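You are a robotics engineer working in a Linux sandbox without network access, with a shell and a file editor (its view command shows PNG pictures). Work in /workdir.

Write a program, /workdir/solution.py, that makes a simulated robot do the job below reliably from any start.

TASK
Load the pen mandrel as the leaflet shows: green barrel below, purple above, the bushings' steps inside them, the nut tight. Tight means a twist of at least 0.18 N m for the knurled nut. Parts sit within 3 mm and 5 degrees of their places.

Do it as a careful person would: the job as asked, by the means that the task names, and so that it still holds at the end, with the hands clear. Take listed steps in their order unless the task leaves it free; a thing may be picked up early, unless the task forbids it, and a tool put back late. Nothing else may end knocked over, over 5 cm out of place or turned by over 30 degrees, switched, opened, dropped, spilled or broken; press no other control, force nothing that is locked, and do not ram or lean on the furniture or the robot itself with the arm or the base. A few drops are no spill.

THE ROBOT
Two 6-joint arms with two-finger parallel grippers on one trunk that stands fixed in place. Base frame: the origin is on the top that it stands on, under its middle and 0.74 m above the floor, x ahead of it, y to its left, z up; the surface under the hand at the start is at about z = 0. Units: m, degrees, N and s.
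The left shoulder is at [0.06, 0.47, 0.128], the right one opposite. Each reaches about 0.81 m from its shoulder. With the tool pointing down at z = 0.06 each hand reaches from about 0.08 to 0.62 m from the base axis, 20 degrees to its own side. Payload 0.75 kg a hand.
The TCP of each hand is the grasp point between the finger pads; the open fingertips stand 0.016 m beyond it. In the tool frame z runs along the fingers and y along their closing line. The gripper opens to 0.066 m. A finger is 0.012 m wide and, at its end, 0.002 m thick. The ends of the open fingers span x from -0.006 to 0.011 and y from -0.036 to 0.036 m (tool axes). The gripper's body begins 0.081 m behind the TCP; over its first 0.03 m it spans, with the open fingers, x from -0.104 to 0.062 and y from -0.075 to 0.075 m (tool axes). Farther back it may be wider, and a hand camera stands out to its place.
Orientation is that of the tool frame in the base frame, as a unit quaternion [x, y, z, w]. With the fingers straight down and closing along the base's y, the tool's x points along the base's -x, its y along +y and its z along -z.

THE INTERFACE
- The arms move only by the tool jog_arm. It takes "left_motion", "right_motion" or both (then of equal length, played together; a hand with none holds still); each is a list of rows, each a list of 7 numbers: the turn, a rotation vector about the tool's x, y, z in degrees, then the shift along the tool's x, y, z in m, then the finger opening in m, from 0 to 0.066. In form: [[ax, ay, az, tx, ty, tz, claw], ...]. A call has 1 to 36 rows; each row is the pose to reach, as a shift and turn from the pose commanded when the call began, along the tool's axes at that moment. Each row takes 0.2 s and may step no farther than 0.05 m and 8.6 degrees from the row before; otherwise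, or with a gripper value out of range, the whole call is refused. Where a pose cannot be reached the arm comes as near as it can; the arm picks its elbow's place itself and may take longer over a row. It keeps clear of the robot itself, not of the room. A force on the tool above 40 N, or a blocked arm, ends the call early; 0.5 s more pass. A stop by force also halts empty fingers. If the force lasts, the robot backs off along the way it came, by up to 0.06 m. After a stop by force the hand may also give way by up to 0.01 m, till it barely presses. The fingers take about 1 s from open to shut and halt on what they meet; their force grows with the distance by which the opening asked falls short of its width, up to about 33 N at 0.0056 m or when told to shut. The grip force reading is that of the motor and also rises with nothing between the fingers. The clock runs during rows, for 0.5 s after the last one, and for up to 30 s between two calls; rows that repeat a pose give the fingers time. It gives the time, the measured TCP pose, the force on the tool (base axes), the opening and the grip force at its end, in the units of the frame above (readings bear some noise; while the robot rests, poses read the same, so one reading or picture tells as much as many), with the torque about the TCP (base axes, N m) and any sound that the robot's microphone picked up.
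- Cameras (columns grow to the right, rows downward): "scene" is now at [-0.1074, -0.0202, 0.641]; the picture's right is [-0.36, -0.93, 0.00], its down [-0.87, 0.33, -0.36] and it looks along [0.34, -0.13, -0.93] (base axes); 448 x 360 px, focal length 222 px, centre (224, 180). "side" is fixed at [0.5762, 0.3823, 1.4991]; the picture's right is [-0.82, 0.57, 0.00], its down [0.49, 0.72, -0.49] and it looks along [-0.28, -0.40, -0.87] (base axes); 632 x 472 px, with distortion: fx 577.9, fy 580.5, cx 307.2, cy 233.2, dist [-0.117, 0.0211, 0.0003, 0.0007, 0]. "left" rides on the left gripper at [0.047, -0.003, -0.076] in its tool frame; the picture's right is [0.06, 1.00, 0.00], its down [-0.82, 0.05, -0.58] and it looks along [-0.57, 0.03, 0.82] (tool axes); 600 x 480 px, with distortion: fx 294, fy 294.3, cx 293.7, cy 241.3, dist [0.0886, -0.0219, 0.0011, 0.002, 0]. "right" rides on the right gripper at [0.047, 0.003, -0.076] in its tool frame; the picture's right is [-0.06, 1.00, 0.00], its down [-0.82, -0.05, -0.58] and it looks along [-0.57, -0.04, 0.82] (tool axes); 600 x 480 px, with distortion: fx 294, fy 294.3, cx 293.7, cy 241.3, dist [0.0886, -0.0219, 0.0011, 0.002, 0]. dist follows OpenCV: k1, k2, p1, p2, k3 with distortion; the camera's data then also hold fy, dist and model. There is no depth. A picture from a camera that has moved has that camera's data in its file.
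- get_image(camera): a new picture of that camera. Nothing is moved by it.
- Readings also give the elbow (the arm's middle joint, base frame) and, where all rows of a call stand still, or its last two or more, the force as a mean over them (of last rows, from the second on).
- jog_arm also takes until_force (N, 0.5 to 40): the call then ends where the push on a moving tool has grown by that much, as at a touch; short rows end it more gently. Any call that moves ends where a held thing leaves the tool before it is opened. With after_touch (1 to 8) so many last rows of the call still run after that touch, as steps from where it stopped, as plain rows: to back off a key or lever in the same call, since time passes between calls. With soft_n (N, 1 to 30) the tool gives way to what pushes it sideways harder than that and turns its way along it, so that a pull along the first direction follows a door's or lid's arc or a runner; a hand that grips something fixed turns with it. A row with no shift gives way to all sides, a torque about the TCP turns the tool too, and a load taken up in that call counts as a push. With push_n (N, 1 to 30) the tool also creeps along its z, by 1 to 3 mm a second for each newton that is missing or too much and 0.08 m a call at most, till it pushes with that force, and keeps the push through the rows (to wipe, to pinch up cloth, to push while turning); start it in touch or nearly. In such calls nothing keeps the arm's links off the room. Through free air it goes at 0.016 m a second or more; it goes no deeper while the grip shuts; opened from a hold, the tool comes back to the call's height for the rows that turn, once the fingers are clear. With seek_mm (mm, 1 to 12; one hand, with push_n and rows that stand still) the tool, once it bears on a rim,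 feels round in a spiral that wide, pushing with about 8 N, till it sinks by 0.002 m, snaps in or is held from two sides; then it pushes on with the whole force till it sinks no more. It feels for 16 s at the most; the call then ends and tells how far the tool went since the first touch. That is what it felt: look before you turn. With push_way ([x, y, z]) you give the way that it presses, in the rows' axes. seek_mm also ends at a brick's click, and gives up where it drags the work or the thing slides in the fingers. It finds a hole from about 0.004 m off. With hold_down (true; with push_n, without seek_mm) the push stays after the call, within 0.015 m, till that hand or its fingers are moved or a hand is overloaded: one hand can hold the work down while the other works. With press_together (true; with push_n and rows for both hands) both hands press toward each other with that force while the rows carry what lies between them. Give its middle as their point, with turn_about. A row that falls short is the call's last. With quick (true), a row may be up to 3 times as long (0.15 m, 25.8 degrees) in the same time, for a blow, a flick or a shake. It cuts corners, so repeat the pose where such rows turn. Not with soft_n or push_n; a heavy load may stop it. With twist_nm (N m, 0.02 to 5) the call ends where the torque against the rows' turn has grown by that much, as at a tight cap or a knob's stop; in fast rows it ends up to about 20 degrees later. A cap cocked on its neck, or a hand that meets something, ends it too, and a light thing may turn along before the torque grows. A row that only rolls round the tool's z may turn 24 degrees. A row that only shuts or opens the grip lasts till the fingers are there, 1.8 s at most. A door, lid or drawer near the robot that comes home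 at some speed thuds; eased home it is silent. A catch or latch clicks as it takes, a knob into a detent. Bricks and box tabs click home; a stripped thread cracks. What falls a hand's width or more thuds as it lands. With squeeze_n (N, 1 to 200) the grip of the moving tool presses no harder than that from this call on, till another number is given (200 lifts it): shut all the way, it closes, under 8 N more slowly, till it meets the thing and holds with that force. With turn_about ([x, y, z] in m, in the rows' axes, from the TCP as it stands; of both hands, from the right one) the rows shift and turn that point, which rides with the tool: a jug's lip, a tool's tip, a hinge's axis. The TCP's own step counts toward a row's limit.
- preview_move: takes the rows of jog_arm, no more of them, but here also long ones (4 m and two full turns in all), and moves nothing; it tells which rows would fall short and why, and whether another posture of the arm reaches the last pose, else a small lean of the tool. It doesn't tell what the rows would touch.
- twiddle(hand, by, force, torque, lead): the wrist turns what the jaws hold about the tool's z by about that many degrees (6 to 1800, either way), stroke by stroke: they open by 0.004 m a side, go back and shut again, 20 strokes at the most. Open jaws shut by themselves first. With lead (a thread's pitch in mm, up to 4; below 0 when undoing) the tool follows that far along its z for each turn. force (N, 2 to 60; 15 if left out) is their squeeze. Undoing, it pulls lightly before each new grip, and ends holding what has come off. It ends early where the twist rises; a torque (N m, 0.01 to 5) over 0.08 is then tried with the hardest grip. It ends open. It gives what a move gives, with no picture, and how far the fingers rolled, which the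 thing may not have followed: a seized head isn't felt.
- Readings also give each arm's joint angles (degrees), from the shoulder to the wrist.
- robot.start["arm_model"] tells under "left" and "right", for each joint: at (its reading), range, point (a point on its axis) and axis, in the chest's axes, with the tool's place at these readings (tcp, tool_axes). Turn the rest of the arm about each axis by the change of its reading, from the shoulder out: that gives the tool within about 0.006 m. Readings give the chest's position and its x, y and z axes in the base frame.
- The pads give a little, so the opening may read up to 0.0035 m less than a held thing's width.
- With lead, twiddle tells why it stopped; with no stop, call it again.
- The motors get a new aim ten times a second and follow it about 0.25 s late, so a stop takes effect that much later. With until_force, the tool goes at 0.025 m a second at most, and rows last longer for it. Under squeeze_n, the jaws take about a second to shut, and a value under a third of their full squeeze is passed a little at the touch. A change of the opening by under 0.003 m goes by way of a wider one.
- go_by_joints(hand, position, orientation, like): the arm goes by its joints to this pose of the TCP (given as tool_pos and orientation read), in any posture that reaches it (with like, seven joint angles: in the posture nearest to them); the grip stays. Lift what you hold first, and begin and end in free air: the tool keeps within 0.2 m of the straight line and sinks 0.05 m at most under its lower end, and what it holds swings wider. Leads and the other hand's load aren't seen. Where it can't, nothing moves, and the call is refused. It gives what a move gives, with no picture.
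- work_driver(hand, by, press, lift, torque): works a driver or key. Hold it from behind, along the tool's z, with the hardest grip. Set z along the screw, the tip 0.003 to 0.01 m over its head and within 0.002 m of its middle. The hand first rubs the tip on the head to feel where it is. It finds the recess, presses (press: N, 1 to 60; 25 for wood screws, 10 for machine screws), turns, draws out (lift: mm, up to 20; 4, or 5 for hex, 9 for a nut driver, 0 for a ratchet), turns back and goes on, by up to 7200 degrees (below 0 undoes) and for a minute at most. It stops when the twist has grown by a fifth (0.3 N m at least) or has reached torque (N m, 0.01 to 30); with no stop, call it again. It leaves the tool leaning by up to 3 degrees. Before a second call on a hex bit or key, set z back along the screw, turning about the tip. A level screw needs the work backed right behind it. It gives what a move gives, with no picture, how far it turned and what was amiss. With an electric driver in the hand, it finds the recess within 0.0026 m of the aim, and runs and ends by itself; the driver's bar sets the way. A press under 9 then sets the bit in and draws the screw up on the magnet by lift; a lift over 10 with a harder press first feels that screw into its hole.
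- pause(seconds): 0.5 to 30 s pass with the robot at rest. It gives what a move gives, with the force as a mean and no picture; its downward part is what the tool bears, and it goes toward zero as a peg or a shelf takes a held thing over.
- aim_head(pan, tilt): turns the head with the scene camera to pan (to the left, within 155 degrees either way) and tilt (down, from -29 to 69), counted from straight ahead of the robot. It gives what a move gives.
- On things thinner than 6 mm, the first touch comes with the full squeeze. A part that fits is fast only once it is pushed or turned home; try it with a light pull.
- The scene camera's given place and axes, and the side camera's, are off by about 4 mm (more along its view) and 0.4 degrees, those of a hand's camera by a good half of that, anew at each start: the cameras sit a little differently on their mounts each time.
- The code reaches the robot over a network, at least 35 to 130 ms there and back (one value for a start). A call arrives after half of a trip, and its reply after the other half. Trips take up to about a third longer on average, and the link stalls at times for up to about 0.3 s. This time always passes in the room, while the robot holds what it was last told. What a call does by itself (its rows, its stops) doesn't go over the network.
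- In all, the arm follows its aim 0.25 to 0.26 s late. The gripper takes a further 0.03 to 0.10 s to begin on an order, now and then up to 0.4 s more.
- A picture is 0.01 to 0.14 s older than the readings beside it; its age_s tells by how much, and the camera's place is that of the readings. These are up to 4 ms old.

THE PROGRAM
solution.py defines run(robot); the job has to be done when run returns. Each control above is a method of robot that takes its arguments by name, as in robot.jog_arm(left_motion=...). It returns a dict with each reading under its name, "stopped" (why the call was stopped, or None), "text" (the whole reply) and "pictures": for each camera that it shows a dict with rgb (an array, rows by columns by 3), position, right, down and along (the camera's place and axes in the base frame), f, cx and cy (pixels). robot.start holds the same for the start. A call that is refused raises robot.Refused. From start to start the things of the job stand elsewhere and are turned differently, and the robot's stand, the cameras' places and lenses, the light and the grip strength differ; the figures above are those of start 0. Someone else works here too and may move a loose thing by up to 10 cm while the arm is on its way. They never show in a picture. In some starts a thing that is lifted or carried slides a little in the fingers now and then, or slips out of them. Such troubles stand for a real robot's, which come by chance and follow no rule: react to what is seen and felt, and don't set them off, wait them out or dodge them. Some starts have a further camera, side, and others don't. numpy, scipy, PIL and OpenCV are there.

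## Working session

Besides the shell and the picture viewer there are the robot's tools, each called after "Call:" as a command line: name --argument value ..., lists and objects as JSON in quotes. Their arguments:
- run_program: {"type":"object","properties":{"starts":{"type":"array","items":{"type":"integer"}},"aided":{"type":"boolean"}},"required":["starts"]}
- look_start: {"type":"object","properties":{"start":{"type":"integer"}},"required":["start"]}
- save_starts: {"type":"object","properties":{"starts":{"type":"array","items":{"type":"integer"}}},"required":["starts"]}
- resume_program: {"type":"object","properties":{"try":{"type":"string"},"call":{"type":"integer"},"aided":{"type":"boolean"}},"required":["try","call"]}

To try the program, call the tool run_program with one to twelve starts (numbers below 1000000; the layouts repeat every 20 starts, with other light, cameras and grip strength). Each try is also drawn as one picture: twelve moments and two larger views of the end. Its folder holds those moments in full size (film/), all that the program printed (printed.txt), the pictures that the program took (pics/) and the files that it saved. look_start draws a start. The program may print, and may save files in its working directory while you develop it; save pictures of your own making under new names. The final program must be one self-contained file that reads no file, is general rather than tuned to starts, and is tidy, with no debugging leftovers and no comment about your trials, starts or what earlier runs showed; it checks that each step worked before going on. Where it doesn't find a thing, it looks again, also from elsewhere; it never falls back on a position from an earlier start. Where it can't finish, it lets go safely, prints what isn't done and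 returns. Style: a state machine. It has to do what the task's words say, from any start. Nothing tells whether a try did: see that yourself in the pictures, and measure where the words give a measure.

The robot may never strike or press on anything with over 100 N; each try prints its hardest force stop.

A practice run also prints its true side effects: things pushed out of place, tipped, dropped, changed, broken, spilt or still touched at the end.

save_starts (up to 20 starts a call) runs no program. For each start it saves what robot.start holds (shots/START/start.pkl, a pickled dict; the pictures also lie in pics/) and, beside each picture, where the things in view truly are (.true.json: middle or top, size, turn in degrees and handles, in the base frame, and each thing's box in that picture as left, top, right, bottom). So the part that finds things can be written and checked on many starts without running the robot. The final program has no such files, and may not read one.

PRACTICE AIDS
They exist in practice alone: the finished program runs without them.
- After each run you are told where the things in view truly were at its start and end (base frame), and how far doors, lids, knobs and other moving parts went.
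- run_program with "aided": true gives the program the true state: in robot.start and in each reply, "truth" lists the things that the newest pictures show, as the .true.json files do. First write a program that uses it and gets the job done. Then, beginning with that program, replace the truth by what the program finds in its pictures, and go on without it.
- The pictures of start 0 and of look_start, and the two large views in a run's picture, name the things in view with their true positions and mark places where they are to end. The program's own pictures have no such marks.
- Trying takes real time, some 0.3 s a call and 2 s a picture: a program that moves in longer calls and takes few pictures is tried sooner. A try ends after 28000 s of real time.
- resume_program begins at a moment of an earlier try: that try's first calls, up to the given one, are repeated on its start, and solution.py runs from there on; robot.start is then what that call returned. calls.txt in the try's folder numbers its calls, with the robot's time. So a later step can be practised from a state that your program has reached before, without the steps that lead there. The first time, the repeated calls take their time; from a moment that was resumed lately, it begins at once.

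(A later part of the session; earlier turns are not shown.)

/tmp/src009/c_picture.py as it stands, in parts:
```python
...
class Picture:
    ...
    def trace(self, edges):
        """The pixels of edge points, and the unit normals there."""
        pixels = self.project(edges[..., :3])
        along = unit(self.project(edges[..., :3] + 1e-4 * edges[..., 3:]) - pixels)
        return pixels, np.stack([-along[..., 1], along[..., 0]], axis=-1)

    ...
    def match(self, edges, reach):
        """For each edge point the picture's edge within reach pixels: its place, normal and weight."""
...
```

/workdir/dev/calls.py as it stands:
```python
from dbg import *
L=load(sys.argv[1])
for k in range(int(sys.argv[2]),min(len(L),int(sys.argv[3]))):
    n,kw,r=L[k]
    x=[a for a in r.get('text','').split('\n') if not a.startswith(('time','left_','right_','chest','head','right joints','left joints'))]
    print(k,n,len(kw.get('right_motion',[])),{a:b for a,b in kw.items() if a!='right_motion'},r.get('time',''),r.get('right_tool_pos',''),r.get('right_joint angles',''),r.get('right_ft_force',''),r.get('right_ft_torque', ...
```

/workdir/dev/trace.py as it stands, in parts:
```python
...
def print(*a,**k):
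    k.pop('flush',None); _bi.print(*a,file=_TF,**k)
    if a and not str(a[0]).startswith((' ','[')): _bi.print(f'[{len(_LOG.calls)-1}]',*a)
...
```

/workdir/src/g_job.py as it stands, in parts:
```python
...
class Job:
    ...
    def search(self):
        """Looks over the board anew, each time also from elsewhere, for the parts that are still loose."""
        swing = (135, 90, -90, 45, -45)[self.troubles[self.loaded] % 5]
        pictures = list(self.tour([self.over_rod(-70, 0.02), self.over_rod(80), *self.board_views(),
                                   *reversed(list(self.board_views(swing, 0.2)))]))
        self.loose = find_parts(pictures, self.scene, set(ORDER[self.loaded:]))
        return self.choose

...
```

Call:
run_program --starts '[40,41,42,43,44,45,46,47,48,50,52,54]' --aided true

```text
start 40: the program ran to its end; ended at 700 s after 425 calls; force stops 0; side effects: none; picture: runs/016_start40/film.png
truly, at the start (base frame, m): black spacer middle [0.165, -0.12, 0.024], turned 90.0 degrees; end bushing middle [0.165, -0.4, 0.025], turned 90.0 degrees; green pen barrel middle [0.235, -0.37, 0.041], turned 90.0 degrees; double bushing middle [0.165, 0.0, 0.03], turned 90.0 degrees; purple pen barrel middle [0.235, -0.09, 0.036], turned 90.0 degrees; end bushing middle [0.165, -0.06, 0.027], turned 90.0 degrees; black spacer middle [0.165, -0.34, 0.024], turned 90.0 degrees; knurled nut middle [0.2, -0.46, 0.023], turned -90.0 degrees; mandrel leaflet middle [0.423, -0.329, 0.133], turned -91.0 degrees; blue t-shirt middle [0.342, 0.233, 0.031]; red t-shirt middle [0.668, -0.323, 0.031]; mandrel stand middle [0.2, -0.23, 0.126], turned -90.0 degrees; mandrel parts board middle [0.2, -0.23, 0.013], turned -90.0 degrees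; folded green t-shirt middle [0.095, 0.195, 0.031], turned -89.0 degrees; folded green t-shirt middle [0.105, 0.199, 0.01], turned -91.0 degrees
truly, at the end (base frame, m): black spacer middle [0.199, -0.228, 0.22], turned 75.0 degrees; end bushing middle [0.199, -0.228, 0.08], turned 96.0 degrees; green pen barrel middle [0.199, -0.228, 0.111], turned 129.0 degrees; double bushing middle [0.199, -0.228, 0.145], turned 64.0 degrees; purple pen barrel middle [0.199, -0.228, 0.174], turned 83.0 degrees; end bushing middle [0.199, -0.228, 0.199], turned 56.0 degrees; black spacer middle [0.199, -0.228, 0.06], turned 132.0 degrees; knurled nut middle [0.199, -0.228, 0.239], turned 21.0 degrees; mandrel stand middle [0.199, -0.228, 0.126], turned -92.0 degrees; mandrel parts board middle [0.2, -0.23, 0.013], turned -90.0 degrees; blue t-shirt middle [0.342, 0.233, 0.031]; mandrel leaflet middle [0.423, -0.329, 0.133], turned -91.0 degrees; folded green t-shirt middle [0.095, 0.195, 0.031], turned -89.0 degrees; folded green t-shirt middle [0.105, 0.199, 0.01], turned -91.0 degrees

start 41: the program ran to its end; ended at 790 s after 471 calls; force stops 0; side effects: none; picture: runs/016_start41/film.png
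truly, at the start (base frame, m): black spacer middle [0.165, -0.12, 0.024], turned 90.0 degrees; end bushing middle [0.165, -0.4, 0.025], turned 90.0 degrees; green pen barrel middle [0.235, -0.37, 0.041], turned 90.0 degrees; double bushing middle [0.165, 0.0, 0.03], turned 90.0 degrees; purple pen barrel middle [0.235, -0.09, 0.036], turned 90.0 degrees; end bushing middle [0.165, -0.06, 0.027], turned 90.0 degrees; black spacer middle [0.165, -0.34, 0.024], turned 90.0 degrees; knurled nut middle [0.2, -0.46, 0.023], turned -90.0 degrees; mandrel leaflet middle [0.404, -0.265, 0.133], turned -93.0 degrees; blue t-shirt middle [0.342, 0.233, 0.031]; mandrel stand middle [0.2, -0.23, 0.126], turned -90.0 degrees; red t-shirt middle [0.668, -0.323, 0.031]; mandrel parts board middle [0.2, -0.23, 0.013], turned -90.0 degrees; folded green t-shirt middle [0.095, 0.195, 0.031], turned -89.0 degrees; folded green t-shirt middle [0.105, 0.199, 0.01], turned -91.0 degrees
truly, at the end (base frame, m): black spacer middle [0.199, -0.229, 0.22], turned 73.0 degrees; end bushing middle [0.199, -0.229, 0.08], turned 126.0 degrees; green pen barrel middle [0.199, -0.229, 0.111], turned 127.0 degrees; double bushing middle [0.199, -0.229, 0.145], turned 66.0 degrees; purple pen barrel middle [0.199, -0.23, 0.174], turned 88.0 degrees; end bushing middle [0.199, -0.229, 0.199], turned 56.0 degrees; black spacer middle [0.199, -0.229, 0.06], turned 127.0 degrees; knurled nut middle [0.199, -0.229, 0.239], turned 60.0 degrees; mandrel stand middle [0.199, -0.229, 0.126], turned -92.0 degrees; blue t-shirt middle [0.342, 0.233, 0.031]; mandrel parts board middle [0.2, -0.23, 0.013], turned -90.0 degrees; mandrel leaflet middle [0.404, -0.265, 0.133], turned -93.0 degrees; folded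 green t-shirt middle [0.095, 0.195, 0.031], turned -89.0 degrees; folded green t-shirt middle [0.105, 0.199, 0.01], turned -91.0 degrees

start 42: the program ran to its end; ended at 743 s after 465 calls; force stops 0; side effects: none; picture: runs/016_start42/film.png
truly, at the start (base frame, m): black spacer middle [0.165, -0.12, 0.024], turned 90.0 degrees; green pen barrel middle [0.235, -0.37, 0.041], turned 90.0 degrees; purple pen barrel middle [0.235, -0.09, 0.036], turned 90.0 degrees; black spacer middle [0.165, -0.34, 0.024], turned 90.0 degrees; knurled nut middle [0.2, -0.46, 0.023], turned -90.0 degrees; mandrel leaflet middle [0.419, -0.326, 0.133], turned -93.0 degrees; blue t-shirt middle [0.342, 0.233, 0.031]; mandrel stand middle [0.2, -0.23, 0.126], turned -90.0 degrees; mandrel parts board middle [0.2, -0.23, 0.013], turned -90.0 degrees; folded green t-shirt middle [0.095, 0.195, 0.031], turned -89.0 degrees
truly, at the end (base frame, m): black spacer middle [0.2, -0.23, 0.22], turned 70.0 degrees; end bushing middle [0.2, -0.23, 0.08], turned 101.0 degrees; green pen barrel middle [0.2, -0.23, 0.111], turned 128.0 degrees; double bushing middle [0.2, -0.23, 0.145], turned 68.0 degrees; purple pen barrel middle [0.2, -0.23, 0.174], turned 81.0 degrees; end bushing middle [0.2, -0.23, 0.199], turned 69.0 degrees; black spacer middle [0.2, -0.23, 0.06], turned 129.0 degrees; knurled nut middle [0.2, -0.23, 0.239], turned 30.0 degrees; mandrel stand middle [0.2, -0.23, 0.126], turned -92.0 degrees; blue t-shirt middle [0.342, 0.233, 0.031]; mandrel parts board middle [0.2, -0.23, 0.013], turned -90.0 degrees; mandrel leaflet middle [0.419, -0.326, 0.133], turned -93.0 degrees; folded green t-shirt middle [0.095, 0.195, 0.031], turned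 -89.0 degrees; folded green t-shirt middle [0.105, 0.199, 0.01], turned -91.0 degrees

start 43: the program ran to its end; ended at 763 s after 457 calls; force stops 0; side effects: none; picture: runs/016_start43/film.png
truly, at the start (base frame, m): black spacer middle [0.165, -0.12, 0.024], turned 90.0 degrees; green pen barrel middle [0.235, -0.37, 0.041], turned 90.0 degrees; purple pen barrel middle [0.235, -0.09, 0.036], turned 90.0 degrees; knurled nut middle [0.2, -0.46, 0.023], turned -90.0 degrees; mandrel leaflet middle [0.439, -0.282, 0.133], turned -95.0 degrees; blue t-shirt middle [0.342, 0.233, 0.031]; mandrel stand middle [0.2, -0.23, 0.126], turned -90.0 degrees; mandrel parts board middle [0.2, -0.23, 0.013], turned -90.0 degrees; folded green t-shirt middle [0.095, 0.195, 0.031], turned -89.0 degrees
truly, at the end (base frame, m): black spacer middle [0.201, -0.231, 0.22], turned 72.0 degrees; end bushing middle [0.201, -0.231, 0.08], turned 128.0 degrees; green pen barrel middle [0.201, -0.231, 0.111], turned 128.0 degrees; double bushing middle [0.201, -0.231, 0.145], turned 67.0 degrees; purple pen barrel middle [0.201, -0.231, 0.174], turned 81.0 degrees; end bushing middle [0.201, -0.231, 0.199], turned 72.0 degrees; black spacer middle [0.201, -0.231, 0.06], turned 128.0 degrees; knurled nut middle [0.201, -0.232, 0.239], turned 43.0 degrees; mandrel stand middle [0.201, -0.232, 0.126], turned -94.0 degrees; blue t-shirt middle [0.342, 0.233, 0.031]; mandrel parts board middle [0.2, -0.23, 0.013], turned -90.0 degrees; mandrel leaflet middle [0.439, -0.282, 0.133], turned -95.0 degrees; folded green t-shirt middle [0.095, 0.195, 0.031], turned -89.0 degrees

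start 44: the program ran to its end; ended at 749 s after 459 calls; force stops 0; side effects: none; picture: runs/016_start44/film.png
truly, at the start (base frame, m): black spacer middle [0.165, -0.12, 0.024], turned 90.0 degrees; green pen barrel middle [0.235, -0.37, 0.041], turned 90.0 degrees; purple pen barrel middle [0.235, -0.09, 0.036], turned 90.0 degrees; black spacer middle [0.165, -0.34, 0.024], turned 90.0 degrees; knurled nut middle [0.2, -0.46, 0.023], turned -90.0 degrees; mandrel leaflet middle [0.424, -0.329, 0.133], turned -98.0 degrees; blue t-shirt middle [0.342, 0.233, 0.031]; mandrel stand middle [0.2, -0.23, 0.126], turned -90.0 degrees; mandrel parts board middle [0.2, -0.23, 0.013], turned -90.0 degrees; folded green t-shirt middle [0.095, 0.195, 0.031], turned -89.0 degrees
truly, at the end (base frame, m): black spacer middle [0.201, -0.231, 0.22], turned 76.0 degrees; end bushing middle [0.201, -0.231, 0.08], turned 126.0 degrees; green pen barrel middle [0.201, -0.231, 0.111], turned 125.0 degrees; double bushing middle [0.201, -0.231, 0.145], turned 65.0 degrees; purple pen barrel middle [0.201, -0.231, 0.174], turned 81.0 degrees; end bushing middle [0.201, -0.231, 0.199], turned 71.0 degrees; black spacer middle [0.201, -0.232, 0.06], turned 126.0 degrees; knurled nut middle [0.201, -0.231, 0.239], turned 27.0 degrees; mandrel stand middle [0.201, -0.231, 0.126], turned -95.0 degrees; blue t-shirt middle [0.342, 0.233, 0.031]; mandrel parts board middle [0.2, -0.23, 0.013], turned -90.0 degrees; mandrel leaflet middle [0.424, -0.329, 0.133], turned -98.0 degrees; folded green t-shirt middle [0.095, 0.195, 0.031], turned -89.0 degrees

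start 45: the program ran to its end; ended at 758 s after 501 calls; force stops 0; side effects: none; picture: runs/016_start45/film.png
truly, at the start (base frame, m): black spacer middle [0.165, -0.12, 0.024], turned 90.0 degrees; green pen barrel middle [0.235, -0.37, 0.041], turned 90.0 degrees; purple pen barrel middle [0.235, -0.09, 0.036], turned 90.0 degrees; black spacer middle [0.165, -0.34, 0.024], turned 90.0 degrees; knurled nut middle [0.2, -0.46, 0.023], turned -90.0 degrees; mandrel leaflet middle [0.429, -0.304, 0.133], turned -82.0 degrees; blue t-shirt middle [0.342, 0.233, 0.031]; red t-shirt middle [0.668, -0.323, 0.031]; mandrel stand middle [0.2, -0.23, 0.126], turned -90.0 degrees; mandrel parts board middle [0.2, -0.23, 0.013], turned -90.0 degrees; folded green t-shirt middle [0.095, 0.195, 0.031], turned -89.0 degrees; folded green t-shirt middle [0.105, 0.199, 0.01], turned -91.0 degrees
truly, at the end (base frame, m): black spacer middle [0.203, -0.234, 0.22], turned 70.0 degrees; end bushing middle [0.204, -0.234, 0.08], turned 88.0 degrees; green pen barrel middle [0.204, -0.234, 0.111], turned 124.0 degrees; double bushing middle [0.203, -0.234, 0.145], turned 46.0 degrees; purple pen barrel middle [0.204, -0.235, 0.174], turned 80.0 degrees; end bushing middle [0.203, -0.234, 0.199], turned 71.0 degrees; black spacer middle [0.204, -0.234, 0.06], turned 124.0 degrees; knurled nut middle [0.203, -0.235, 0.239], turned 42.0 degrees; mandrel stand middle [0.203, -0.235, 0.126], turned -96.0 degrees; mandrel parts board middle [0.2, -0.23, 0.013], turned -90.0 degrees; blue t-shirt middle [0.342, 0.233, 0.031]; mandrel leaflet middle [0.429, -0.304, 0.133], turned -82.0 degrees; folded green t-shirt middle [0.095, 0.195, 0.031], turned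 -89.0 degrees; folded green t-shirt middle [0.105, 0.199, 0.01], turned -91.0 degrees

start 46: the program ran to its end; ended at 809 s after 495 calls; force stops 0; side effects: none; picture: runs/016_start46/film.png
truly, at the start (base frame, m): green pen barrel middle [0.235, -0.37, 0.041], turned 90.0 degrees; purple pen barrel middle [0.235, -0.09, 0.036], turned 90.0 degrees; knurled nut middle [0.2, -0.46, 0.023], turned -90.0 degrees; mandrel leaflet middle [0.436, -0.315, 0.133], turned -97.0 degrees; blue t-shirt middle [0.342, 0.233, 0.031]; mandrel stand middle [0.2, -0.23, 0.126], turned -90.0 degrees; red t-shirt middle [0.668, -0.323, 0.031]; mandrel parts board middle [0.2, -0.23, 0.013], turned -90.0 degrees; folded green t-shirt middle [0.095, 0.195, 0.031], turned -89.0 degrees; folded green t-shirt middle [0.105, 0.199, 0.01], turned -91.0 degrees
truly, at the end (base frame, m): black spacer middle [0.198, -0.228, 0.22], turned 70.0 degrees; end bushing middle [0.198, -0.228, 0.08], turned 126.0 degrees; green pen barrel middle [0.199, -0.227, 0.111], turned 126.0 degrees; double bushing middle [0.199, -0.227, 0.145], turned 62.0 degrees; purple pen barrel middle [0.199, -0.228, 0.174], turned 79.0 degrees; end bushing middle [0.199, -0.228, 0.199], turned 67.0 degrees; black spacer middle [0.198, -0.228, 0.06], turned 126.0 degrees; knurled nut middle [0.198, -0.228, 0.239], turned 29.0 degrees; mandrel stand middle [0.198, -0.228, 0.126], turned -96.0 degrees; mandrel parts board middle [0.2, -0.23, 0.013], turned -90.0 degrees; blue t-shirt middle [0.342, 0.233, 0.031]; mandrel leaflet middle [0.436, -0.315, 0.133], turned -97.0 degrees; folded green t-shirt middle [0.095, 0.195, 0.031], turned -89.0 degrees; folded green t-shirt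 middle [0.105, 0.199, 0.01], turned -91.0 degrees
[205] the upper end bushing is not between the fingers

start 47: the program ran to its end; ended at 804 s after 495 calls; force stops 0; side effects: none; picture: runs/016_start47/film.png
truly, at the start (base frame, m): black spacer middle [0.165, -0.12, 0.024], turned 90.0 degrees; green pen barrel middle [0.235, -0.37, 0.041], turned 90.0 degrees; purple pen barrel middle [0.235, -0.09, 0.036], turned 90.0 degrees; black spacer middle [0.165, -0.34, 0.024], turned 90.0 degrees; knurled nut middle [0.2, -0.46, 0.023], turned -90.0 degrees; mandrel leaflet middle [0.419, -0.269, 0.133], turned -91.0 degrees; blue t-shirt middle [0.342, 0.233, 0.031]; mandrel stand middle [0.2, -0.23, 0.126], turned -90.0 degrees; mandrel parts board middle [0.2, -0.23, 0.013], turned -90.0 degrees; folded green t-shirt middle [0.095, 0.195, 0.031], turned -89.0 degrees
truly, at the end (base frame, m): black spacer middle [0.2, -0.23, 0.22], turned 74.0 degrees; end bushing middle [0.2, -0.23, 0.08], turned 95.0 degrees; green pen barrel middle [0.2, -0.23, 0.111], turned 131.0 degrees; double bushing middle [0.2, -0.23, 0.145], turned 68.0 degrees; purple pen barrel middle [0.2, -0.23, 0.174], turned 82.0 degrees; end bushing middle [0.2, -0.23, 0.199], turned 72.0 degrees; black spacer middle [0.2, -0.23, 0.06], turned 131.0 degrees; knurled nut middle [0.2, -0.23, 0.239], turned 41.0 degrees; mandrel stand middle [0.2, -0.23, 0.126], turned -91.0 degrees; mandrel parts board middle [0.2, -0.23, 0.013], turned -90.0 degrees; blue t-shirt middle [0.342, 0.233, 0.031]; mandrel leaflet middle [0.419, -0.269, 0.133], turned -91.0 degrees; folded green t-shirt middle [0.095, 0.195, 0.031], turned -89.0 degrees; folded green t-shirt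 middle [0.105, 0.199, 0.01], turned -91.0 degrees

start 48: the program ran to its end; ended at 745 s after 415 calls; force stops 0; side effects: none; picture: runs/016_start48/film.png
truly, at the start (base frame, m): black spacer middle [0.165, -0.12, 0.024], turned 90.0 degrees; green pen barrel middle [0.235, -0.37, 0.041], turned 90.0 degrees; purple pen barrel middle [0.235, -0.09, 0.036], turned 90.0 degrees; knurled nut middle [0.2, -0.46, 0.023], turned -90.0 degrees; mandrel leaflet middle [0.421, -0.331, 0.133], turned -95.0 degrees; blue t-shirt middle [0.342, 0.233, 0.031]; mandrel stand middle [0.2, -0.23, 0.126], turned -90.0 degrees; mandrel parts board middle [0.2, -0.23, 0.013], turned -90.0 degrees; folded green t-shirt middle [0.095, 0.195, 0.031], turned -89.0 degrees
truly, at the end (base frame, m): black spacer middle [0.2, -0.229, 0.22], turned 65.0 degrees; end bushing middle [0.2, -0.229, 0.08], turned 87.0 degrees; green pen barrel middle [0.2, -0.229, 0.111], turned 122.0 degrees; double bushing middle [0.2, -0.229, 0.145], turned 50.0 degrees; purple pen barrel middle [0.2, -0.229, 0.174], turned 75.0 degrees; end bushing middle [0.2, -0.229, 0.199], turned 63.0 degrees; black spacer middle [0.2, -0.228, 0.06], turned 123.0 degrees; knurled nut middle [0.2, -0.229, 0.239], turned 21.0 degrees; mandrel stand middle [0.2, -0.229, 0.126], turned -98.0 degrees; blue t-shirt middle [0.342, 0.233, 0.031]; mandrel parts board middle [0.2, -0.23, 0.013], turned -90.0 degrees; mandrel leaflet middle [0.421, -0.331, 0.133], turned -95.0 degrees; folded green t-shirt middle [0.095, 0.195, 0.031], turned -89.0 degrees

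start 50: the program ran to its end; ended at 691 s after 421 calls; force stops 0; side effects: none; picture: runs/016_start50/film.png
truly, at the start (base frame, m): black spacer middle [0.165, -0.12, 0.024], turned 90.0 degrees; end bushing middle [0.165, -0.4, 0.025], turned 90.0 degrees; green pen barrel middle [0.235, -0.37, 0.041], turned 90.0 degrees; double bushing middle [0.165, 0.0, 0.03], turned 90.0 degrees; purple pen barrel middle [0.235, -0.09, 0.036], turned 90.0 degrees; end bushing middle [0.165, -0.06, 0.027], turned 90.0 degrees; black spacer middle [0.165, -0.34, 0.024], turned 90.0 degrees; knurled nut middle [0.2, -0.46, 0.023], turned -90.0 degrees; mandrel leaflet middle [0.437, -0.287, 0.133], turned -83.0 degrees; blue t-shirt middle [0.342, 0.233, 0.031]; mandrel stand middle [0.2, -0.23, 0.126], turned -90.0 degrees; red t-shirt middle [0.668, -0.323, 0.031]; mandrel parts board middle [0.2, -0.23, 0.013], turned -90.0 degrees; folded green t-shirt middle [0.095, 0.195, 0.031], turned -89.0 degrees; folded green t-shirt middle [0.105, 0.199, 0.01], turned -91.0 degrees
truly, at the end (base frame, m): black spacer middle [0.2, -0.229, 0.22], turned 71.0 degrees; end bushing middle [0.2, -0.229, 0.08], turned 127.0 degrees; green pen barrel middle [0.2, -0.229, 0.111], turned 127.0 degrees; double bushing middle [0.2, -0.229, 0.145], turned 66.0 degrees; purple pen barrel middle [0.2, -0.229, 0.174], turned 82.0 degrees; end bushing middle [0.2, -0.229, 0.199], turned 78.0 degrees; black spacer middle [0.2, -0.229, 0.06], turned 128.0 degrees; knurled nut middle [0.2, -0.229, 0.239], turned 31.0 degrees; mandrel stand middle [0.2, -0.229, 0.126], turned -94.0 degrees; blue t-shirt middle [0.342, 0.233, 0.031]; mandrel parts board middle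 [0.2, -0.23, 0.013], turned -90.0 degrees; mandrel leaflet middle [0.437, -0.287, 0.133], turned -83.0 degrees; folded green t-shirt middle [0.095, 0.195, 0.031], turned -89.0 degrees; folded green t-shirt middle [0.105, 0.199, 0.01], turned -91.0 degrees

start 52: the program ran to its end; ended at 802 s after 451 calls; force stops 1, the hardest at 40 N; side effects: none; picture: runs/016_start52/film.png
truly, at the start (base frame, m): black spacer middle [0.165, -0.12, 0.024], turned 90.0 degrees; green pen barrel middle [0.235, -0.37, 0.041], turned 90.0 degrees; double bushing middle [0.165, 0.0, 0.03], turned 90.0 degrees; purple pen barrel middle [0.235, -0.09, 0.036], turned 90.0 degrees; end bushing middle [0.165, -0.06, 0.027], turned 90.0 degrees; black spacer middle [0.165, -0.34, 0.024], turned 90.0 degrees; knurled nut middle [0.2, -0.46, 0.023], turned -90.0 degrees; mandrel leaflet middle [0.432, -0.263, 0.133], turned -89.0 degrees; blue t-shirt middle [0.342, 0.233, 0.031]; mandrel stand middle [0.2, -0.23, 0.126], turned -90.0 degrees; mandrel parts board middle [0.2, -0.23, 0.013], turned -90.0 degrees; folded green t-shirt middle [0.095, 0.195, 0.031], turned -89.0 degrees
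truly, at the end (base frame, m): black spacer middle [0.2, -0.229, 0.22], turned 66.0 degrees; end bushing middle [0.2, -0.228, 0.08], turned 161.0 degrees; green pen barrel middle [0.2, -0.228, 0.111], turned 124.0 degrees; double bushing middle [0.2, -0.228, 0.145], turned 61.0 degrees; purple pen barrel middle [0.2, -0.228, 0.174], turned 75.0 degrees; end bushing middle [0.2, -0.229, 0.199], turned 60.0 degrees; black spacer middle [0.2, -0.228, 0.06], turned 125.0 degrees; knurled nut middle [0.2, -0.228, 0.239], turned 27.0 degrees; mandrel stand middle [0.2, -0.228, 0.126], turned -97.0 degrees; mandrel parts board middle [0.2, -0.23, 0.013], turned -90.0 degrees; blue t-shirt middle [0.342, 0.233, 0.031]; mandrel leaflet middle [0.432, -0.263, 0.133], turned -89.0 degrees; folded green t-shirt middle [0.095, 0.195, 0.031], turned -89.0 degrees
[90] the lower end bushing is not between the fingers
[153] the part left the fingers

start 54: the program ran to its end; ended at 739 s after 435 calls; force stops 0; side effects: none; picture: runs/016_start54/film.png
truly, at the start (base frame, m): black spacer middle [0.165, -0.12, 0.024], turned 90.0 degrees; green pen barrel middle [0.235, -0.37, 0.041], turned 90.0 degrees; double bushing middle [0.165, 0.0, 0.03], turned 90.0 degrees; purple pen barrel middle [0.235, -0.09, 0.036], turned 90.0 degrees; black spacer middle [0.165, -0.34, 0.024], turned 90.0 degrees; knurled nut middle [0.2, -0.46, 0.023], turned -90.0 degrees; mandrel leaflet middle [0.405, -0.276, 0.133], turned -86.0 degrees; blue t-shirt middle [0.342, 0.233, 0.031]; mandrel stand middle [0.2, -0.23, 0.126], turned -90.0 degrees; mandrel parts board middle [0.2, -0.23, 0.013], turned -90.0 degrees; folded green t-shirt middle [0.095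, 0.195, 0.031], turned -89.0 degrees
truly, at the end (base frame, m): black spacer middle [0.198, -0.225, 0.22], turned 68.0 degrees; end bushing middle [0.198, -0.225, 0.08], turned 126.0 degrees; green pen barrel middle [0.198, -0.225, 0.111], turned 126.0 degrees; double bushing middle [0.198, -0.225, 0.145], turned 62.0 degrees; purple pen barrel middle [0.198, -0.225, 0.174], turned 83.0 degrees; end bushing middle [0.198, -0.225, 0.199], turned 65.0 degrees; black spacer middle [0.198, -0.225, 0.06], turned 131.0 degrees; knurled nut middle [0.198, -0.225, 0.239], turned 33.0 degrees; mandrel stand middle [0.198, -0.225, 0.126], turned -96.0 degrees; mandrel parts board middle [0.2, -0.23, 0.013], turned -90.0 degrees; blue t-shirt middle [0.342, 0.233, 0.031]; mandrel leaflet middle [0.405, -0.276, 0.133], turned -86.0 degrees; folded green t-shirt middle [0.095, 0.195, 0.031], turned -89.0 degrees; folded green t-shirt middle [0.105, 0.199, 0.01], turned -91.0 degrees
```

```bash
cd /workdir; cat > dev/nut.py <<'E'
import sys,re,glob
for d in sorted(glob.glob(f'/workdir/runs/{sys.argv[1]}_start*')):
    out=[];
    for l in open(d+'/trace.txt'):
        m=re.search(r"\('k', [^)]*\], (-?\d+)\.0, \d+\)",l); s=re.search(r"\('m', [^)]*\], (-?\d+)\.0, \d+\)",l)
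        rel=(int(m[1])-int(s[1]))%360 if m and s else None
        if re.search(r'\] t=.* (run_down|tighten|finish)',l): out.append('|'+l.split()[2][0].upper())
        elif 'took' in l: out.append(f'@{rel}')
        elif 'back' in l and rel is not None: out.append(f'@{rel}')
        elif 'rolled' in l: w=l.split(); out.append(('' if w[1]=='True' else '!')+w[4].replace('0.','.'))
        elif 'rise knurled' in l: out.append('rise '+l.split()[-1])
    s=' '.join(out); print(d[-11:],s.count('|R'),s[s.rfind('|R',0,s.find('|T')):])
E
python dev/nut.py 016
```

```text
016_start40 7 |R @12 !-.11 |T @125 .18 .22 .23 .21 .3 .23 .32 rise 0.0 |F
016_start41 7 |R @16 !-.14 |T @146 .12 .16 .18 .22 .16 .17 .09 .05 .01 .11 .19 .19 |T @136 .22 .24 .24 .27 .29 .31 rise 0.2 @126 -.26 @127 -.26 @128 -.21 @131 -.19 @133 -.19 @134 -.18 @136 -.16 @139 -.16 @141 -.12 @143 -.18 @145 -.13 @146 -.17 @148 -.14 @150 -.1 @152 |F
016_start42 7 |R @13 !-.1 |T @146 .11 .12 -.01 .04 .12 .19 .16 .21 .21 .2 .2 .26 |T @134 .26 .2 .21 .2 .18 .15 .15 .14 .07 .08 -.03 .1 |T @130 .25 .26 .28 .26 .33 .3 rise 1.0 |F
016_start43 7 |R @18 !-.1 |T @143 .17 .2 .17 .18 .22 .23 .22 .23 .24 .3 .25 .24 |T @124 .22 .34 .32 rise 1.0 @121 -.08 @121 -.11 @121 -.12 @122 -.15 @122 -.18 @123 -.26 @123 -.28 @123 -.26 @125 -.22 @127 -.22 @129 -.19 @130 -.19 @133 -.16 @135 -.17 @137 |F
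016_start44 7 |R @18 !-.11 |T @146 .14 .16 .19 .17 .16 .13 .07 .06 -.04 .12 .17 .19 |T @138 .2 .24 .23 .26 .22 .27 .26 .24 .23 .18 .18 .17 |T @126 .28 .34 .34 rise 1.0 |F
016_start45 7 |R @18 !-.12 |T @135 .23 .24 .25 .22 .3 .31 rise 0.8 @124 -.16 @124 -.19 @125 -.16 @125 -.11 @126 -.01 @126 -.05 @126 -.13 @126 -.15 @126 -.16 @128 -.17 @129 -.18 @132 -.18 @134 -.14 @136 -.16 @138 |F
016_start46 7 |R @17 !-.06 |T @148 .15 .11 .06 .06 .05 -.13 .11 .15 .16 .17 .23 .21 |T @141 .21 .2 .14 .23 .24 .24 .27 .28 .22 .22 .2 .15 |T @128 .27 .33 .35 rise 1.0 |F
016_start47 7 |R @16 !-.09 |T @144 .17 .18 .2 .18 .19 .18 .1 .1 .03 .17 .17 .21 |T @137 .21 .25 .28 .25 .28 .24 .24 .2 .17 .18 .15 .16 |T @128 .23 .27 .36 .31 rise 1.0 @122 -.15 @122 -.16 @123 -.14 @123 -.07 @123 -.06 @122 -.07 @123 -.15 @123 -.13 @123 -.25 @124 -.28 @124 -.27 @127 -.26 @129 -.18 @130 -.22 @132 |F
016_start48 7 |R @20 !-.09 |T @144 .11 .18 .2 .17 .21 .22 .21 .22 .27 .22 .2 .16 |T @128 .26 .27 .28 .28 .33 .35 rise 0.8 |F
016_start50 7 |R @15 !-.14 |T @142 .19 .18 .19 .19 .2 .18 .24 .24 .23 .2 .08 .05 |T @130 .22 .28 .29 .3 rise 0.8 |F
016_start52 7 |R @21 !-.1 |T @135 .24 .22 .24 .32 .25 .28 .32 rise 1.0 |F
016_start54 7 |R @18 !-.07 |T @143 .17 .21 .2 .09 .21 .14 .13 .09 .11 .03 -.01 .08 |T @138 .23 .23 .27 .25 .3 .32 rise 1.0 |F
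```

```bash
cd /workdir; grep -n -B12 -A6 "not between" runs/016_start46/trace.txt | cut -c1-200; echo; awk '/choose lower end/{f=1} f' runs/016_start52/trace.txt | head -75 | cut -c1-230
```

```text
179-[194] t=323.4 choose upper end bushing
180-[194] t=323.4 approach upper end bushing
181-      hold swing 0 lean 0 edge 0.0
182-      locate upper end bushing 0.64 by [-0.7  1.1 -0.1]
183-      locate double bushing 0.55 by [-0.5  1.2 -0. ]
184-      locate lower end bushing 0.56 by [0.2 0.5 0.3]
185-      locate black spacer 0.56 by [-0.4  1.5 -0.4]
186-[197] t=330.4 pick_up upper end bushing
187-      locate upper end bushing 0.61 by [-0.3  0.4  0.4]
188-      settle True [ 0.  -0.2 -0.3  0.6  1.7  2.4]
189-   [205] {'squeeze_n': 200} p [ 0.1535 -0.0553  0.0407] f [1.4, 2.0, 2.7] tz 0.46 w 0.0325 
190-      r_read 0.4293 [77.3 21.4 98.4 -2.2 58.4 -6.7]
191:the upper end bushing is not between the fingers
192-[205] t=338.5 recover upper end bushing
193-[205] t=338.5 get_clear upper end bushing
194-[207] t=343.4 take_stock upper end bushing
195-      rod [-0.3  0.1  0.   0.8  0.5  1.6] agr 0.77
196-      truth: [ 0.201 -0.229] yaw -90.0 end bushing [-1.0, -1.0] z[0.07, 0.091] t0; green pen barrel [0.0, 0.0] z[0.084, 0.138] t0; double bushing [0.0, 0.0] z[0.131, 0.159] t0; purple pen barrel [
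197-      rise upper end bushing None

[57] t=129.6 choose lower end bushing
[57] t=129.6 approach lower end bushing
      hold swing -3 lean -16 edge 0.0
      locate lower end bushing 0.78 by [ 1.4  0.8 -0.5]
      locate upper end bushing 0.60 by [ 0.6 -0.6 -0.3]
      locate double bushing 0.62 by [ 0.3  0.2 -0.3]
      locate black spacer 0.63 by [1.7 3.8 0.1]
[83] t=141.4 pick_up lower end bushing
      locate lower end bushing 0.69 by [ 0.6  0.2 -0.4]
      settle True [ 0.  -0.1  0.2  0.5 -0.7 -0.4]
   [90] {'squeeze_n': 200} p [ 0.1672 -0.3959  0.0327] f [-3.1, 4.1, 6.0] tz -0.1 w 0.025 ['stops so far: 1, the hardest at 40 N', 'stopped in row 1 (right hand): the force on the tool passed its limit at 40 N (the readings are fr
      r_read 0.1274 [ 32.9 -17.1 151.4   1.5  60.5  -2. ]
the lower end bushing is not between the fingers
[90] t=149.1 recover lower end bushing
[90] t=149.1 get_clear lower end bushing
   [91] {} p [ 0.1693 -0.3988  0.0327] f [1.9, 1.5, 1.0] tz -0.04 w 0.0452 ['stops so far: 1, the hardest at 40 N']
   [92] {} p [ 0.2022 -0.376   0.2894] f [-3.6, -3.2, -5.2] tz -0.03 w 0.0452 ['stops so far: 1, the hardest at 40 N']
[92] t=154.2 take_stock lower end bushing
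   [93] {} p [ 0.1698 -0.2742  0.1564] f [-1.3, -0.7, 3.3] tz 0.02 w 0.0452 ['stops so far: 1, the hardest at 40 N']
      rod [ 0.1 -0.1 -0.  -0.1 -0.6 -0.2] agr 0.83
      truth: [ 0.2  -0.23] yaw -90.0 black spacer [0.0, 0.0] z[0.05, 0.07] t0
      rise lower end bushing None
[94] t=158.9 search lower end bushing
   [96] {} p [ 0.1781 -0.2266  0.2893] f [-2.9, -5.3, -5.7] tz -0.02 w 0.0658 ['stops so far: 1, the hardest at 40 N']
   [99] {} p [ 0.1975 -0.2303  0.2891] f [-1.6, -3.6, -4.1] tz -0.01 w 0.0658 ['stops so far: 1, the hardest at 40 N']
   [102] {} p [ 0.1919 -0.0379  0.1677] f [-3.3, -10.7, -2.6] tz -0.01 w 0.0658 ['stops so far: 1, the hardest at 40 N']
   [103] {} p [ 0.1915 -0.0402  0.1704] f [4.0, 12.6, 2.3] tz 0.06 w 0.0658 ['stops so far: 1, the hardest at 40 N']
   [106] {} p [ 0.1936 -0.1093  0.1715] f [3.4, 9.2, 1.9] tz 0.02 w 0.0658 ['stops so far: 1, the hardest at 40 N']
   [109] {} p [ 0.1897 -0.351   0.1688] f [0.5, -0.9, 2.3] tz 0.0 w 0.0658 ['stops so far: 1, the hardest at 40 N']
   [112] {} p [ 0.1912 -0.4201  0.1679] f [4.6, 2.1, 2.6] tz -0.03 w 0.0658 ['stops so far: 1, the hardest at 40 N']
   [115] {} p [ 0.1924 -0.4196  0.1997] f [-0.8, -0.1, -5.3] tz -0.01 w 0.0658 ['stops so far: 1, the hardest at 40 N']
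   [118] {} p [ 0.1915 -0.3509  0.1999] f [-3.6, -2.4, -4.2] tz 0.04 w 0.0658 ['stops so far: 1, the hardest at 40 N']
   [121] {} p [ 0.1898 -0.1103  0.1981] f [3.3, 9.4, 3.5] tz 0.0 w 0.0658 ['stops so far: 1, the hardest at 40 N']
   [124] {} p [ 0.1893 -0.0407  0.199 ] f [-2.6, -9.6, -4.1] tz 0.01 w 0.0658 ['stops so far: 1, the hardest at 40 N']
      scene Scene(board=array([ 0.1969, -0.23  ,  0.016 ]), yaw=np.float64(90.03828354045419), foot=array([ 0.1968, -0.2299,  0.016 ]), loaded=1)
       [ 0.1971 -0.4609  0.014 ] {'knurled nut': 0.78, 'upper end bushing': 0.18, 'lower end bushing': 0.17, 'double bushing': 0.16}
       [ 0.1619 -0.1203  0.014 ] {'black spacer': 0.73, 'upper end bushing': 0.46, 'lower end bushing': 0.45, 'double bushing': 0.42}
       [ 0.1623 -0.4015  0.014 ] {'lower end bushing': 0.71, 'upper end bushing': 0.65, 'double bushing': 0.64, 'black spacer': 0.47}
       [ 0.2321 -0.3703  0.014 ] {'green barrel': 0.69}
       [ 0.2315 -0.0892  0.014 ] {'purple barrel': 0.65}
       [ 0.1614 -0.0589  0.016 ] {'upper end bushing': 0.64, 'double bushing': 0.58, 'lower end bushing': 0.53, 'black spacer': 0.49}
       [0.1616 0.0009 0.016 ] {'double bushing': 0.51, 'upper end bushing': 0.46, 'lower end bushing': 0.45, 'black spacer': 0.39}
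[125] t=198.8 choose lower end bushing
[125] t=198.8 approach lower end bushing
      hold swing 0 lean -8 edge 0.0
   [134] {} p [ 0.1693 -0.3951  0.0809] f [0.5, 0.2, 4.3] tz 0.03 w 0.045 ['stops so far: 1, the hardest at 40 N']
      locate lower end bushing 0.64 by [ 0.5  0.9 -0.4]
      locate upper end bushing 0.54 by [-0.6 -0.  -0.2]
      locate double bushing 0.54 by [-1.1 -0.6 -0.3]
      locate black spacer 0.54 by [ 0.   0.8 -0.2]
[135] t=226.6 pick_up lower end bushing
   [136] {} p [ 0.1653 -0.3987  0.0435] f [1.1, 0.8, 4.3] tz -0.05 w 0.045 ["right hand out of reach, approached as far as the arm can: row 5 (row 5: the arm would meet the robot's body; short by 0.008 m and 0.0 degrees)", 'stops 
      locate lower end bushing 0.67 by [0.4 0.4 0.5]
   [138] {} p [ 0.1652 -0.399   0.0433] f [0.2, 0.1, 4.0] tz -0.03 w 0.045 ["right hand out of reach, approached as far as the arm can: row 1 (row 1: the arm would meet the robot's body; short by 0.013 m and 1.0 degrees)", 'stops 
      settle False [-0.1 -0.2 -0.2  1.4  0.9 -9.8]
   [139] {'squeeze_n': 200} p [ 0.1649 -0.3989  0.043 ] f [-0.9, -1.6, 4.6] tz 0.02 w 0.0149 ['stops so far: 1, the hardest at 40 N']
      r_read 0.1251 [ 33.9 -27.1 154.9   0.5  59.2  -3.2]
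   [140] {} p [ 0.1635 -0.4     0.0625] f [-0.9, -0.2, -5.9] tz -0.04 w 0.0149 ['stops so far: 1, the hardest at 40 N']
[140] t=233.8 carry lower end bushing
   [141] {} p [ 0.1968 -0.2301  0.3016] f [-3.0, -6.2, -5.5] tz 0.01 w 0.0149 ['stops so far: 1, the hardest at 40 N']
      held 0.78 foot by [ 0.9 -0.2 -0.8] axis [ 8.2 -0. ] -> [7.3 0.1]
      rod [-0.5  0.3  0.   1.2  2.  -0.6] agr 0.78
      truth: [ 0.2  -0.23] yaw -90.0 end bushing [0.0, 0.0] z[0.271, 0.295] t8; black spacer [0.0, 0.0] z[0.05, 0.07] t0
[142] t=237.9 thread lower end bushing
   [143] {} p [ 0.2    -0.2259  0.2676] f [3.0, 5.6, 3.5] tz -0.01 w 0.0149 ['stops so far: 1, the hardest at 40 N']
   [144] {} p [ 0.1995 -0.2258  0.2672] f [4.2, 5.8, 3.4] tz 0.0 w 0.0149 ['stops so far: 1, the hardest at 40 N']
   [145] {} p [ 0.1992 -0.2261  0.2686] f [-0.5, -0.9, -5.1] tz -0.02 w 0.0149 ['stops so far: 1, the hardest at 40 N']
      settle True [ 0.   0.2 -0.  -0.1  0.3  0.5]
   [146] {'until_force': 18} p [ 0.1986 -0.2264  0.2658] f [3.6, 6.9, 16.1] tz -0.03 w 0.0149 ['stops so far: 1, the hardest at 40 N']
      down_to 0.2300 left 7.7
[146] t=244.7 feel_in lower end bushing
   [147] {'push_n': 8, 'seek_mm': 4} p [ 0.1981 -0.2274  0.1819] f [-0.1, -2.1, 4.2] tz 0.0 w 0.0148 ['the right tool went since the first touch: [-0.0007, -0.0014, -0.0839]', 'stops so far: 1, the hardest at 40 N']
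[147] t=254.1 lower lower end bushing
[147] t=254.1 lean_to lower end bushing
   [148] {'until_force': 18} p [ 0.1985 -0.227   0.1881] f [-4.1, -8.4, -5.0] tz -0.03 w 0.0148 ['stops so far: 1, the hardest at 40 N']
```

```bash
cd /workdir/dev; python calls.py 016_start52 80 92 | cut -c1-520; cd ..; for d in runs/016_*; do echo -n "${d: -2}: "; awk '/approach/{k=$4" "$5} /hold swing/{h=$3"/"$5"/"$7} /settle/{s=$0} /r_read/&&h{sub(/.*settle /,"",s); n=split(s,a,/[][ ]+/); printf "%s r%s z%s | ", h, substr($2,3), a[n-1]; h=""}' $d/trace.txt; echo; done
```

```text
80 preview_move 14 {}      ["right hand would fall short: row 13, 14 (row 13: the arm would meet the robot's body; short by 0.008 m and 0.0 degrees; no clear posture reaches the last pose from here; it does with the tool turned by [-15.0, 1.0, 0.0] degrees about the base axes)"]
81 preview_move 15 {}      ['every row is in reach']
82 jog_arm 25 {} 141.4 [0.1703, -0.3945, 0.0795] [33.1, -25.0, 0.0, 145.6, 0.9, 74.4, -0.8] [0.6, 1.1, 3.2] [-0.14, 0.2, 0.0] []
83 get_image 0 {'camera': 'right'}      
84 jog_arm 5 {} 144.2 [0.1673, -0.3952, 0.0368] [33.6, -18.9, 0.0, 151.1, 1.0, 62.6, -1.1] [1.3, 0.1, 4.0] [-0.17, 0.17, 0.01] []
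85 get_image 0 {'camera': 'right'}      
86 jog_arm 1 {} 145.5 [0.168, -0.3948, 0.0292] [33.1, -17.0, 0.0, 151.5, 1.3, 60.5, -1.7] [-1.7, 0.7, 18.1] [-0.48, 0.04, 0.07] []
87 jog_arm 1 {} 146.4 [0.168, -0.3946, 0.029] [33.5, -17.0, 0.0, 151.5, 1.0, 60.4, -0.8] [-2.3, -0.1, 18.2] [-0.29, 0.2, -0.08] []
88 jog_arm 1 {} 147.2 [0.168, -0.3946, 0.029] [33.5, -17.0, 0.0, 151.5, 1.0, 60.5, -0.9] [-1.7, 4.1, 14.4] [-0.34, -0.08, -0.09] []
89 jog_arm 1 {} 148.1 [0.1681, -0.3949, 0.029] [33.3, -17.0, 0.0, 151.5, 1.0, 60.4, -1.1] [-3.0, 3.2, 20.7] [-0.6, 0.05, -0.05] []
90 jog_arm 3 {'squeeze_n': 200} 149.1 [0.1683, -0.3943, 0.0294] [32.9, -17.1, 0.0, 151.4, 1.5, 60.5, -2.0] [-3.1, 4.1, 6.0] [0.07, -0.03, -0.1] ['stops so far: 1, the hardest at 40 N', 'stopped in row 1 (right hand): the force on the tool passed its limit at 40 N (the readings are from after the stop); the commanded pose is now the measured one']
91 jog_arm 3 {} 150.7 [0.1703, -0.3971, 0.0294] [32.6, -17.0, 0.0, 151.4, 0.6, 60.6, -2.2] [1.9, 1.5, 1.0] [-0.08, 0.22, -0.04] ['stops so far: 1, the hardest at 40 N']
40: -30/0/0.0 r1648 z-0.5 | 9/-16/0.0 r1253 z0. | 0/0/0.0 r1998 z-0.3 | 0/0/0.0 r4800 z-1.1 | 0/0/0.0 r4162 z0.6 | 0/0/0.0 r4220 z1.3 | 0/0/0.0 r3650 z0.7 | 6/0/-3.0 r1379 z-0.2 | 
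41: -30/0/0.0 r1660 z-0.3 | 0/-16/0.0 r1269 z-0.3 | 0/0/0.0 r2012 z0.1 | -0/0/0.0 r4805 z0.4 | 0/0/0.0 r4183 z0.4 | 0/0/0.0 r4235 z0.4 | 0/0/0.0 r3642 z0.2 | 0/0/-3.0 r1380 z0.2 | 
42: -30/0/0.0 r1643 z0.4 | 3/-16/0.0 r1245 z-0.6 | 0/0/0.0 r1999 z0.5 | 0/0/0.0 r4786 z-1. | 0/0/0.0 r4188 z-0. | 0/0/0.0 r4208 z0.4 | 0/0/0.0 r3635 z0.1 | 0/-8/-3.0 r1372 z-0.1 | 
43: -30/0/0.0 r1658 z0. | 0/-16/0.0 r1273 z0.5 | 0/0/0.0 r2006 z-0.2 | 0/0/0.0 r4820 z-1.7 | 0/0/0.0 r4160 z1.6 | 0/0/0.0 r4232 z-0.1 | 0/0/0.0 r3645 z-0.1 | 0/0/-3.0 r1366 z0.6 | 
44: -30/0/0.0 r1637 z-0.5 | 3/-16/0.0 r1271 z0.4 | 0/0/0.0 r1996 z-1.1 | 0/0/0.0 r4817 z-3.5 | 0/0/0.0 r4161 z0.5 | 0/0/0.0 r4212 z-0.6 | 0/0/0.0 r3631 z0.5 | -0/0/-3.0 r1359 z-0.1 | 
45: -50/-16/0.0 r1671 z-0.2 | 9/-16/3.5 r1311 z-0.8 | 0/0/0.0 r1997 z0.1 | 0/0/0.0 r4773 z-1.5 | 0/0/0.0 r4131 z0.6 | 0/0/0.0 r4166 z0.8 | 0/0/0.0 r3605 z-1. | 6/0/-3.0 r1376 z-0.1 | 
46: -40/0/0.0 r1707 z0. | -6/-16/0.0 r1283 z-0.9 | 0/0/0.0 r2047 z0.5 | 0/0/0.0 r4896 z1.3 | 0/0/0.0 r4244 z0.3 | 0/0/0.0 r4293 z2.4 | 0/0/0.0 r4299 z-0. | 0/0/0.0 r3718 z1.1 | 0/-8/-3.0 r1372 z0.2 | 
47: -30/0/0.0 r1678 z-0.1 | 0/-16/0.0 r1290 z-0.3 | 0/0/0.0 r2013 z-0. | 0/0/0.0 r4847 z0.1 | 0/0/0.0 r4192 z0.4 | 0/0/0.0 r4246 z0.6 | 0/0/0.0 r3669 z0.4 | 0/0/-3.0 r1378 z-0.1 | 
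48: -30/0/0.0 r1662 z-0.5 | 3/-16/0.0 r1257 z0.2 | -0/0/0.0 r2004 z0.7 | 0/0/0.0 r4811 z0.8 | 0/0/0.0 r4158 z-0. | 0/0/0.0 r4222 z1.5 | 0/0/0.0 r3656 z-1.4 | -0/0/-3.0 r1396 z0.1 | 
50: -30/0/0.0 r1658 z0.3 | -9/-16/0.0 r1252 z-0.2 | 0/0/0.0 r2006 z0.3 | 0/0/0.0 r4808 z0.1 | 0/0/0.0 r4173 z0.7 | 0/0/0.0 r4229 z-0.5 | 0/0/0.0 r3648 z0.1 | -3/0/-3.0 r1388 z1. | 
52: -30/0/0.0 r1677 z-0.2 | -3/-16/0.0 r1274 z-0.4 | 0/-8/0.0 r1251 z-9.8 | 0/0/0.0 r2024 z-0.6 | -0/0/0.0 r4849 z0.9 | 0/0/0.0 r4201 z-1.2 | 0/0/0.0 r4255 z-0.3 | 0/0/0.0 r3672 z0.7 | -0/0/-3.0 r1389 z0.2 | 
54: -30/0/0.0 r1662 z0. | -3/-16/0.0 r1258 z-0.5 | 0/0/0.0 r1975 z1.3 | 0/0/0.0 r4814 z1.2 | 0/0/0.0 r4186 z-1.5 | 0/0/0.0 r4239 z-0.3 | -0/0/0.0 r3656 z0.2 | 0/-8/-3.0 r1375 z0.4 | 
```

```bash
cd /workdir; cat > dev/stats.py <<'E'
import sys,re,glob,numpy as np
num=lambda s:[float(x) for x in re.findall(r'-?\d+\.?\d*(?:e-?\d+)?',s)]
for d in sorted(glob.glob(f'/workdir/runs/{sys.argv[1]}_start*')):
    H=[];R=[];Z=[];F=[];Lc=[];st='';cal='';rod=[]
    for l in open(d+'/trace.txt'):
        m=re.match(r'\[\d+\] t=\S+ (\w+) ?(.*)',l)
        if m:
            st=m[1]
            if st in('feel_in','reseat','recover','back_off','search','give_up'): F.append(st+':'+m[2][:7])
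        if l.startswith('      held'): v=num(l); H.append((v[0],np.hypot(v[1],v[3]),abs(v[6]-v[4])))
        if l.startswith('      rise') and 'None' not in l: Z.append(num(l)[-1])
        if l.startswith('      rod'): v=num(l); rod.append((np.linalg.norm(v[3:6]),v[6]))
        if l.startswith('      locate') and st in('pick_up','run_down','tighten'): Lc.append((st=='pick_up',num(l)[0]))
        if l.startswith('      cal'): cal=num(l.split(']')[0])
    H=np.array(H or [[0,0,0]]);rod=np.array(rod or [[0,0]])
    print(d[-3:],'cal %.2f'%np.median(cal or [0]),'held q%.2f slide%.1f tip%.0f'%(H[:,0].min(),H[:,1].max(),H[:,2].max()),'rod %.1f q%.2f'%(rod[:,0].max(),rod[:,1].min()),
      'loc %.2f nut %.2f'%(min([q for p,q in Lc if p] or [0]),min([q for p,q in Lc if not p] or [0])),'rise %.1f..%.1f'%(min(Z or [9]),max(Z or [9])),' '.join(F))
E
python dev/stats.py 016
```

```text
t40 cal 0.85 held q0.70 slide1.4 tip3 rod 2.0 q0.61 loc 0.59 nut 0.59 rise -0.8..1.0 feel_in:black s feel_in:upper e
t41 cal 0.88 held q0.73 slide4.2 tip3 rod 2.6 q0.60 loc 0.61 nut 0.58 rise -0.5..1.0 feel_in:black s feel_in:purple 
t42 cal 0.83 held q0.60 slide0.7 tip1 rod 2.1 q0.59 loc 0.52 nut 0.56 rise -0.5..1.2 
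t43 cal 0.82 held q0.68 slide0.8 tip3 rod 2.6 q0.58 loc 0.56 nut 0.54 rise -0.8..1.2 feel_in:black s
t44 cal 0.88 held q0.73 slide0.9 tip2 rod 1.7 q0.64 loc 0.57 nut 0.59 rise -0.5..1.2 feel_in:lower e
t45 cal 0.85 held q0.71 slide2.2 tip4 rod 1.9 q0.60 loc 0.59 nut 0.56 rise -0.5..1.0 feel_in:double 
t46 cal 0.77 held q0.65 slide1.2 tip3 rod 2.6 q0.64 loc 0.53 nut 0.53 rise -0.5..1.2 feel_in:black s feel_in:lower e recover:upper e search:upper e
t47 cal 0.86 held q0.71 slide0.9 tip1 rod 2.5 q0.67 loc 0.60 nut 0.57 rise -0.5..1.0 
t48 cal 0.83 held q0.66 slide3.2 tip2 rod 2.4 q0.63 loc 0.54 nut 0.56 rise -0.5..1.0 feel_in:double 
t50 cal 0.81 held q0.70 slide2.8 tip3 rod 2.2 q0.64 loc 0.52 nut 0.55 rise -0.5..1.5 feel_in:upper e
t52 cal 0.82 held q0.66 slide1.9 tip2 rod 2.6 q0.62 loc 0.51 nut 0.58 rise -0.5..1.2 recover:lower e search:lower e feel_in:lower e recover:lower e feel_in:upper e
t54 cal 0.86 held q0.66 slide0.6 tip1 rod 2.1 q0.63 loc 0.59 nut 0.58 rise -0.2..1.2 feel_in:purple  feel_in:upper e
```

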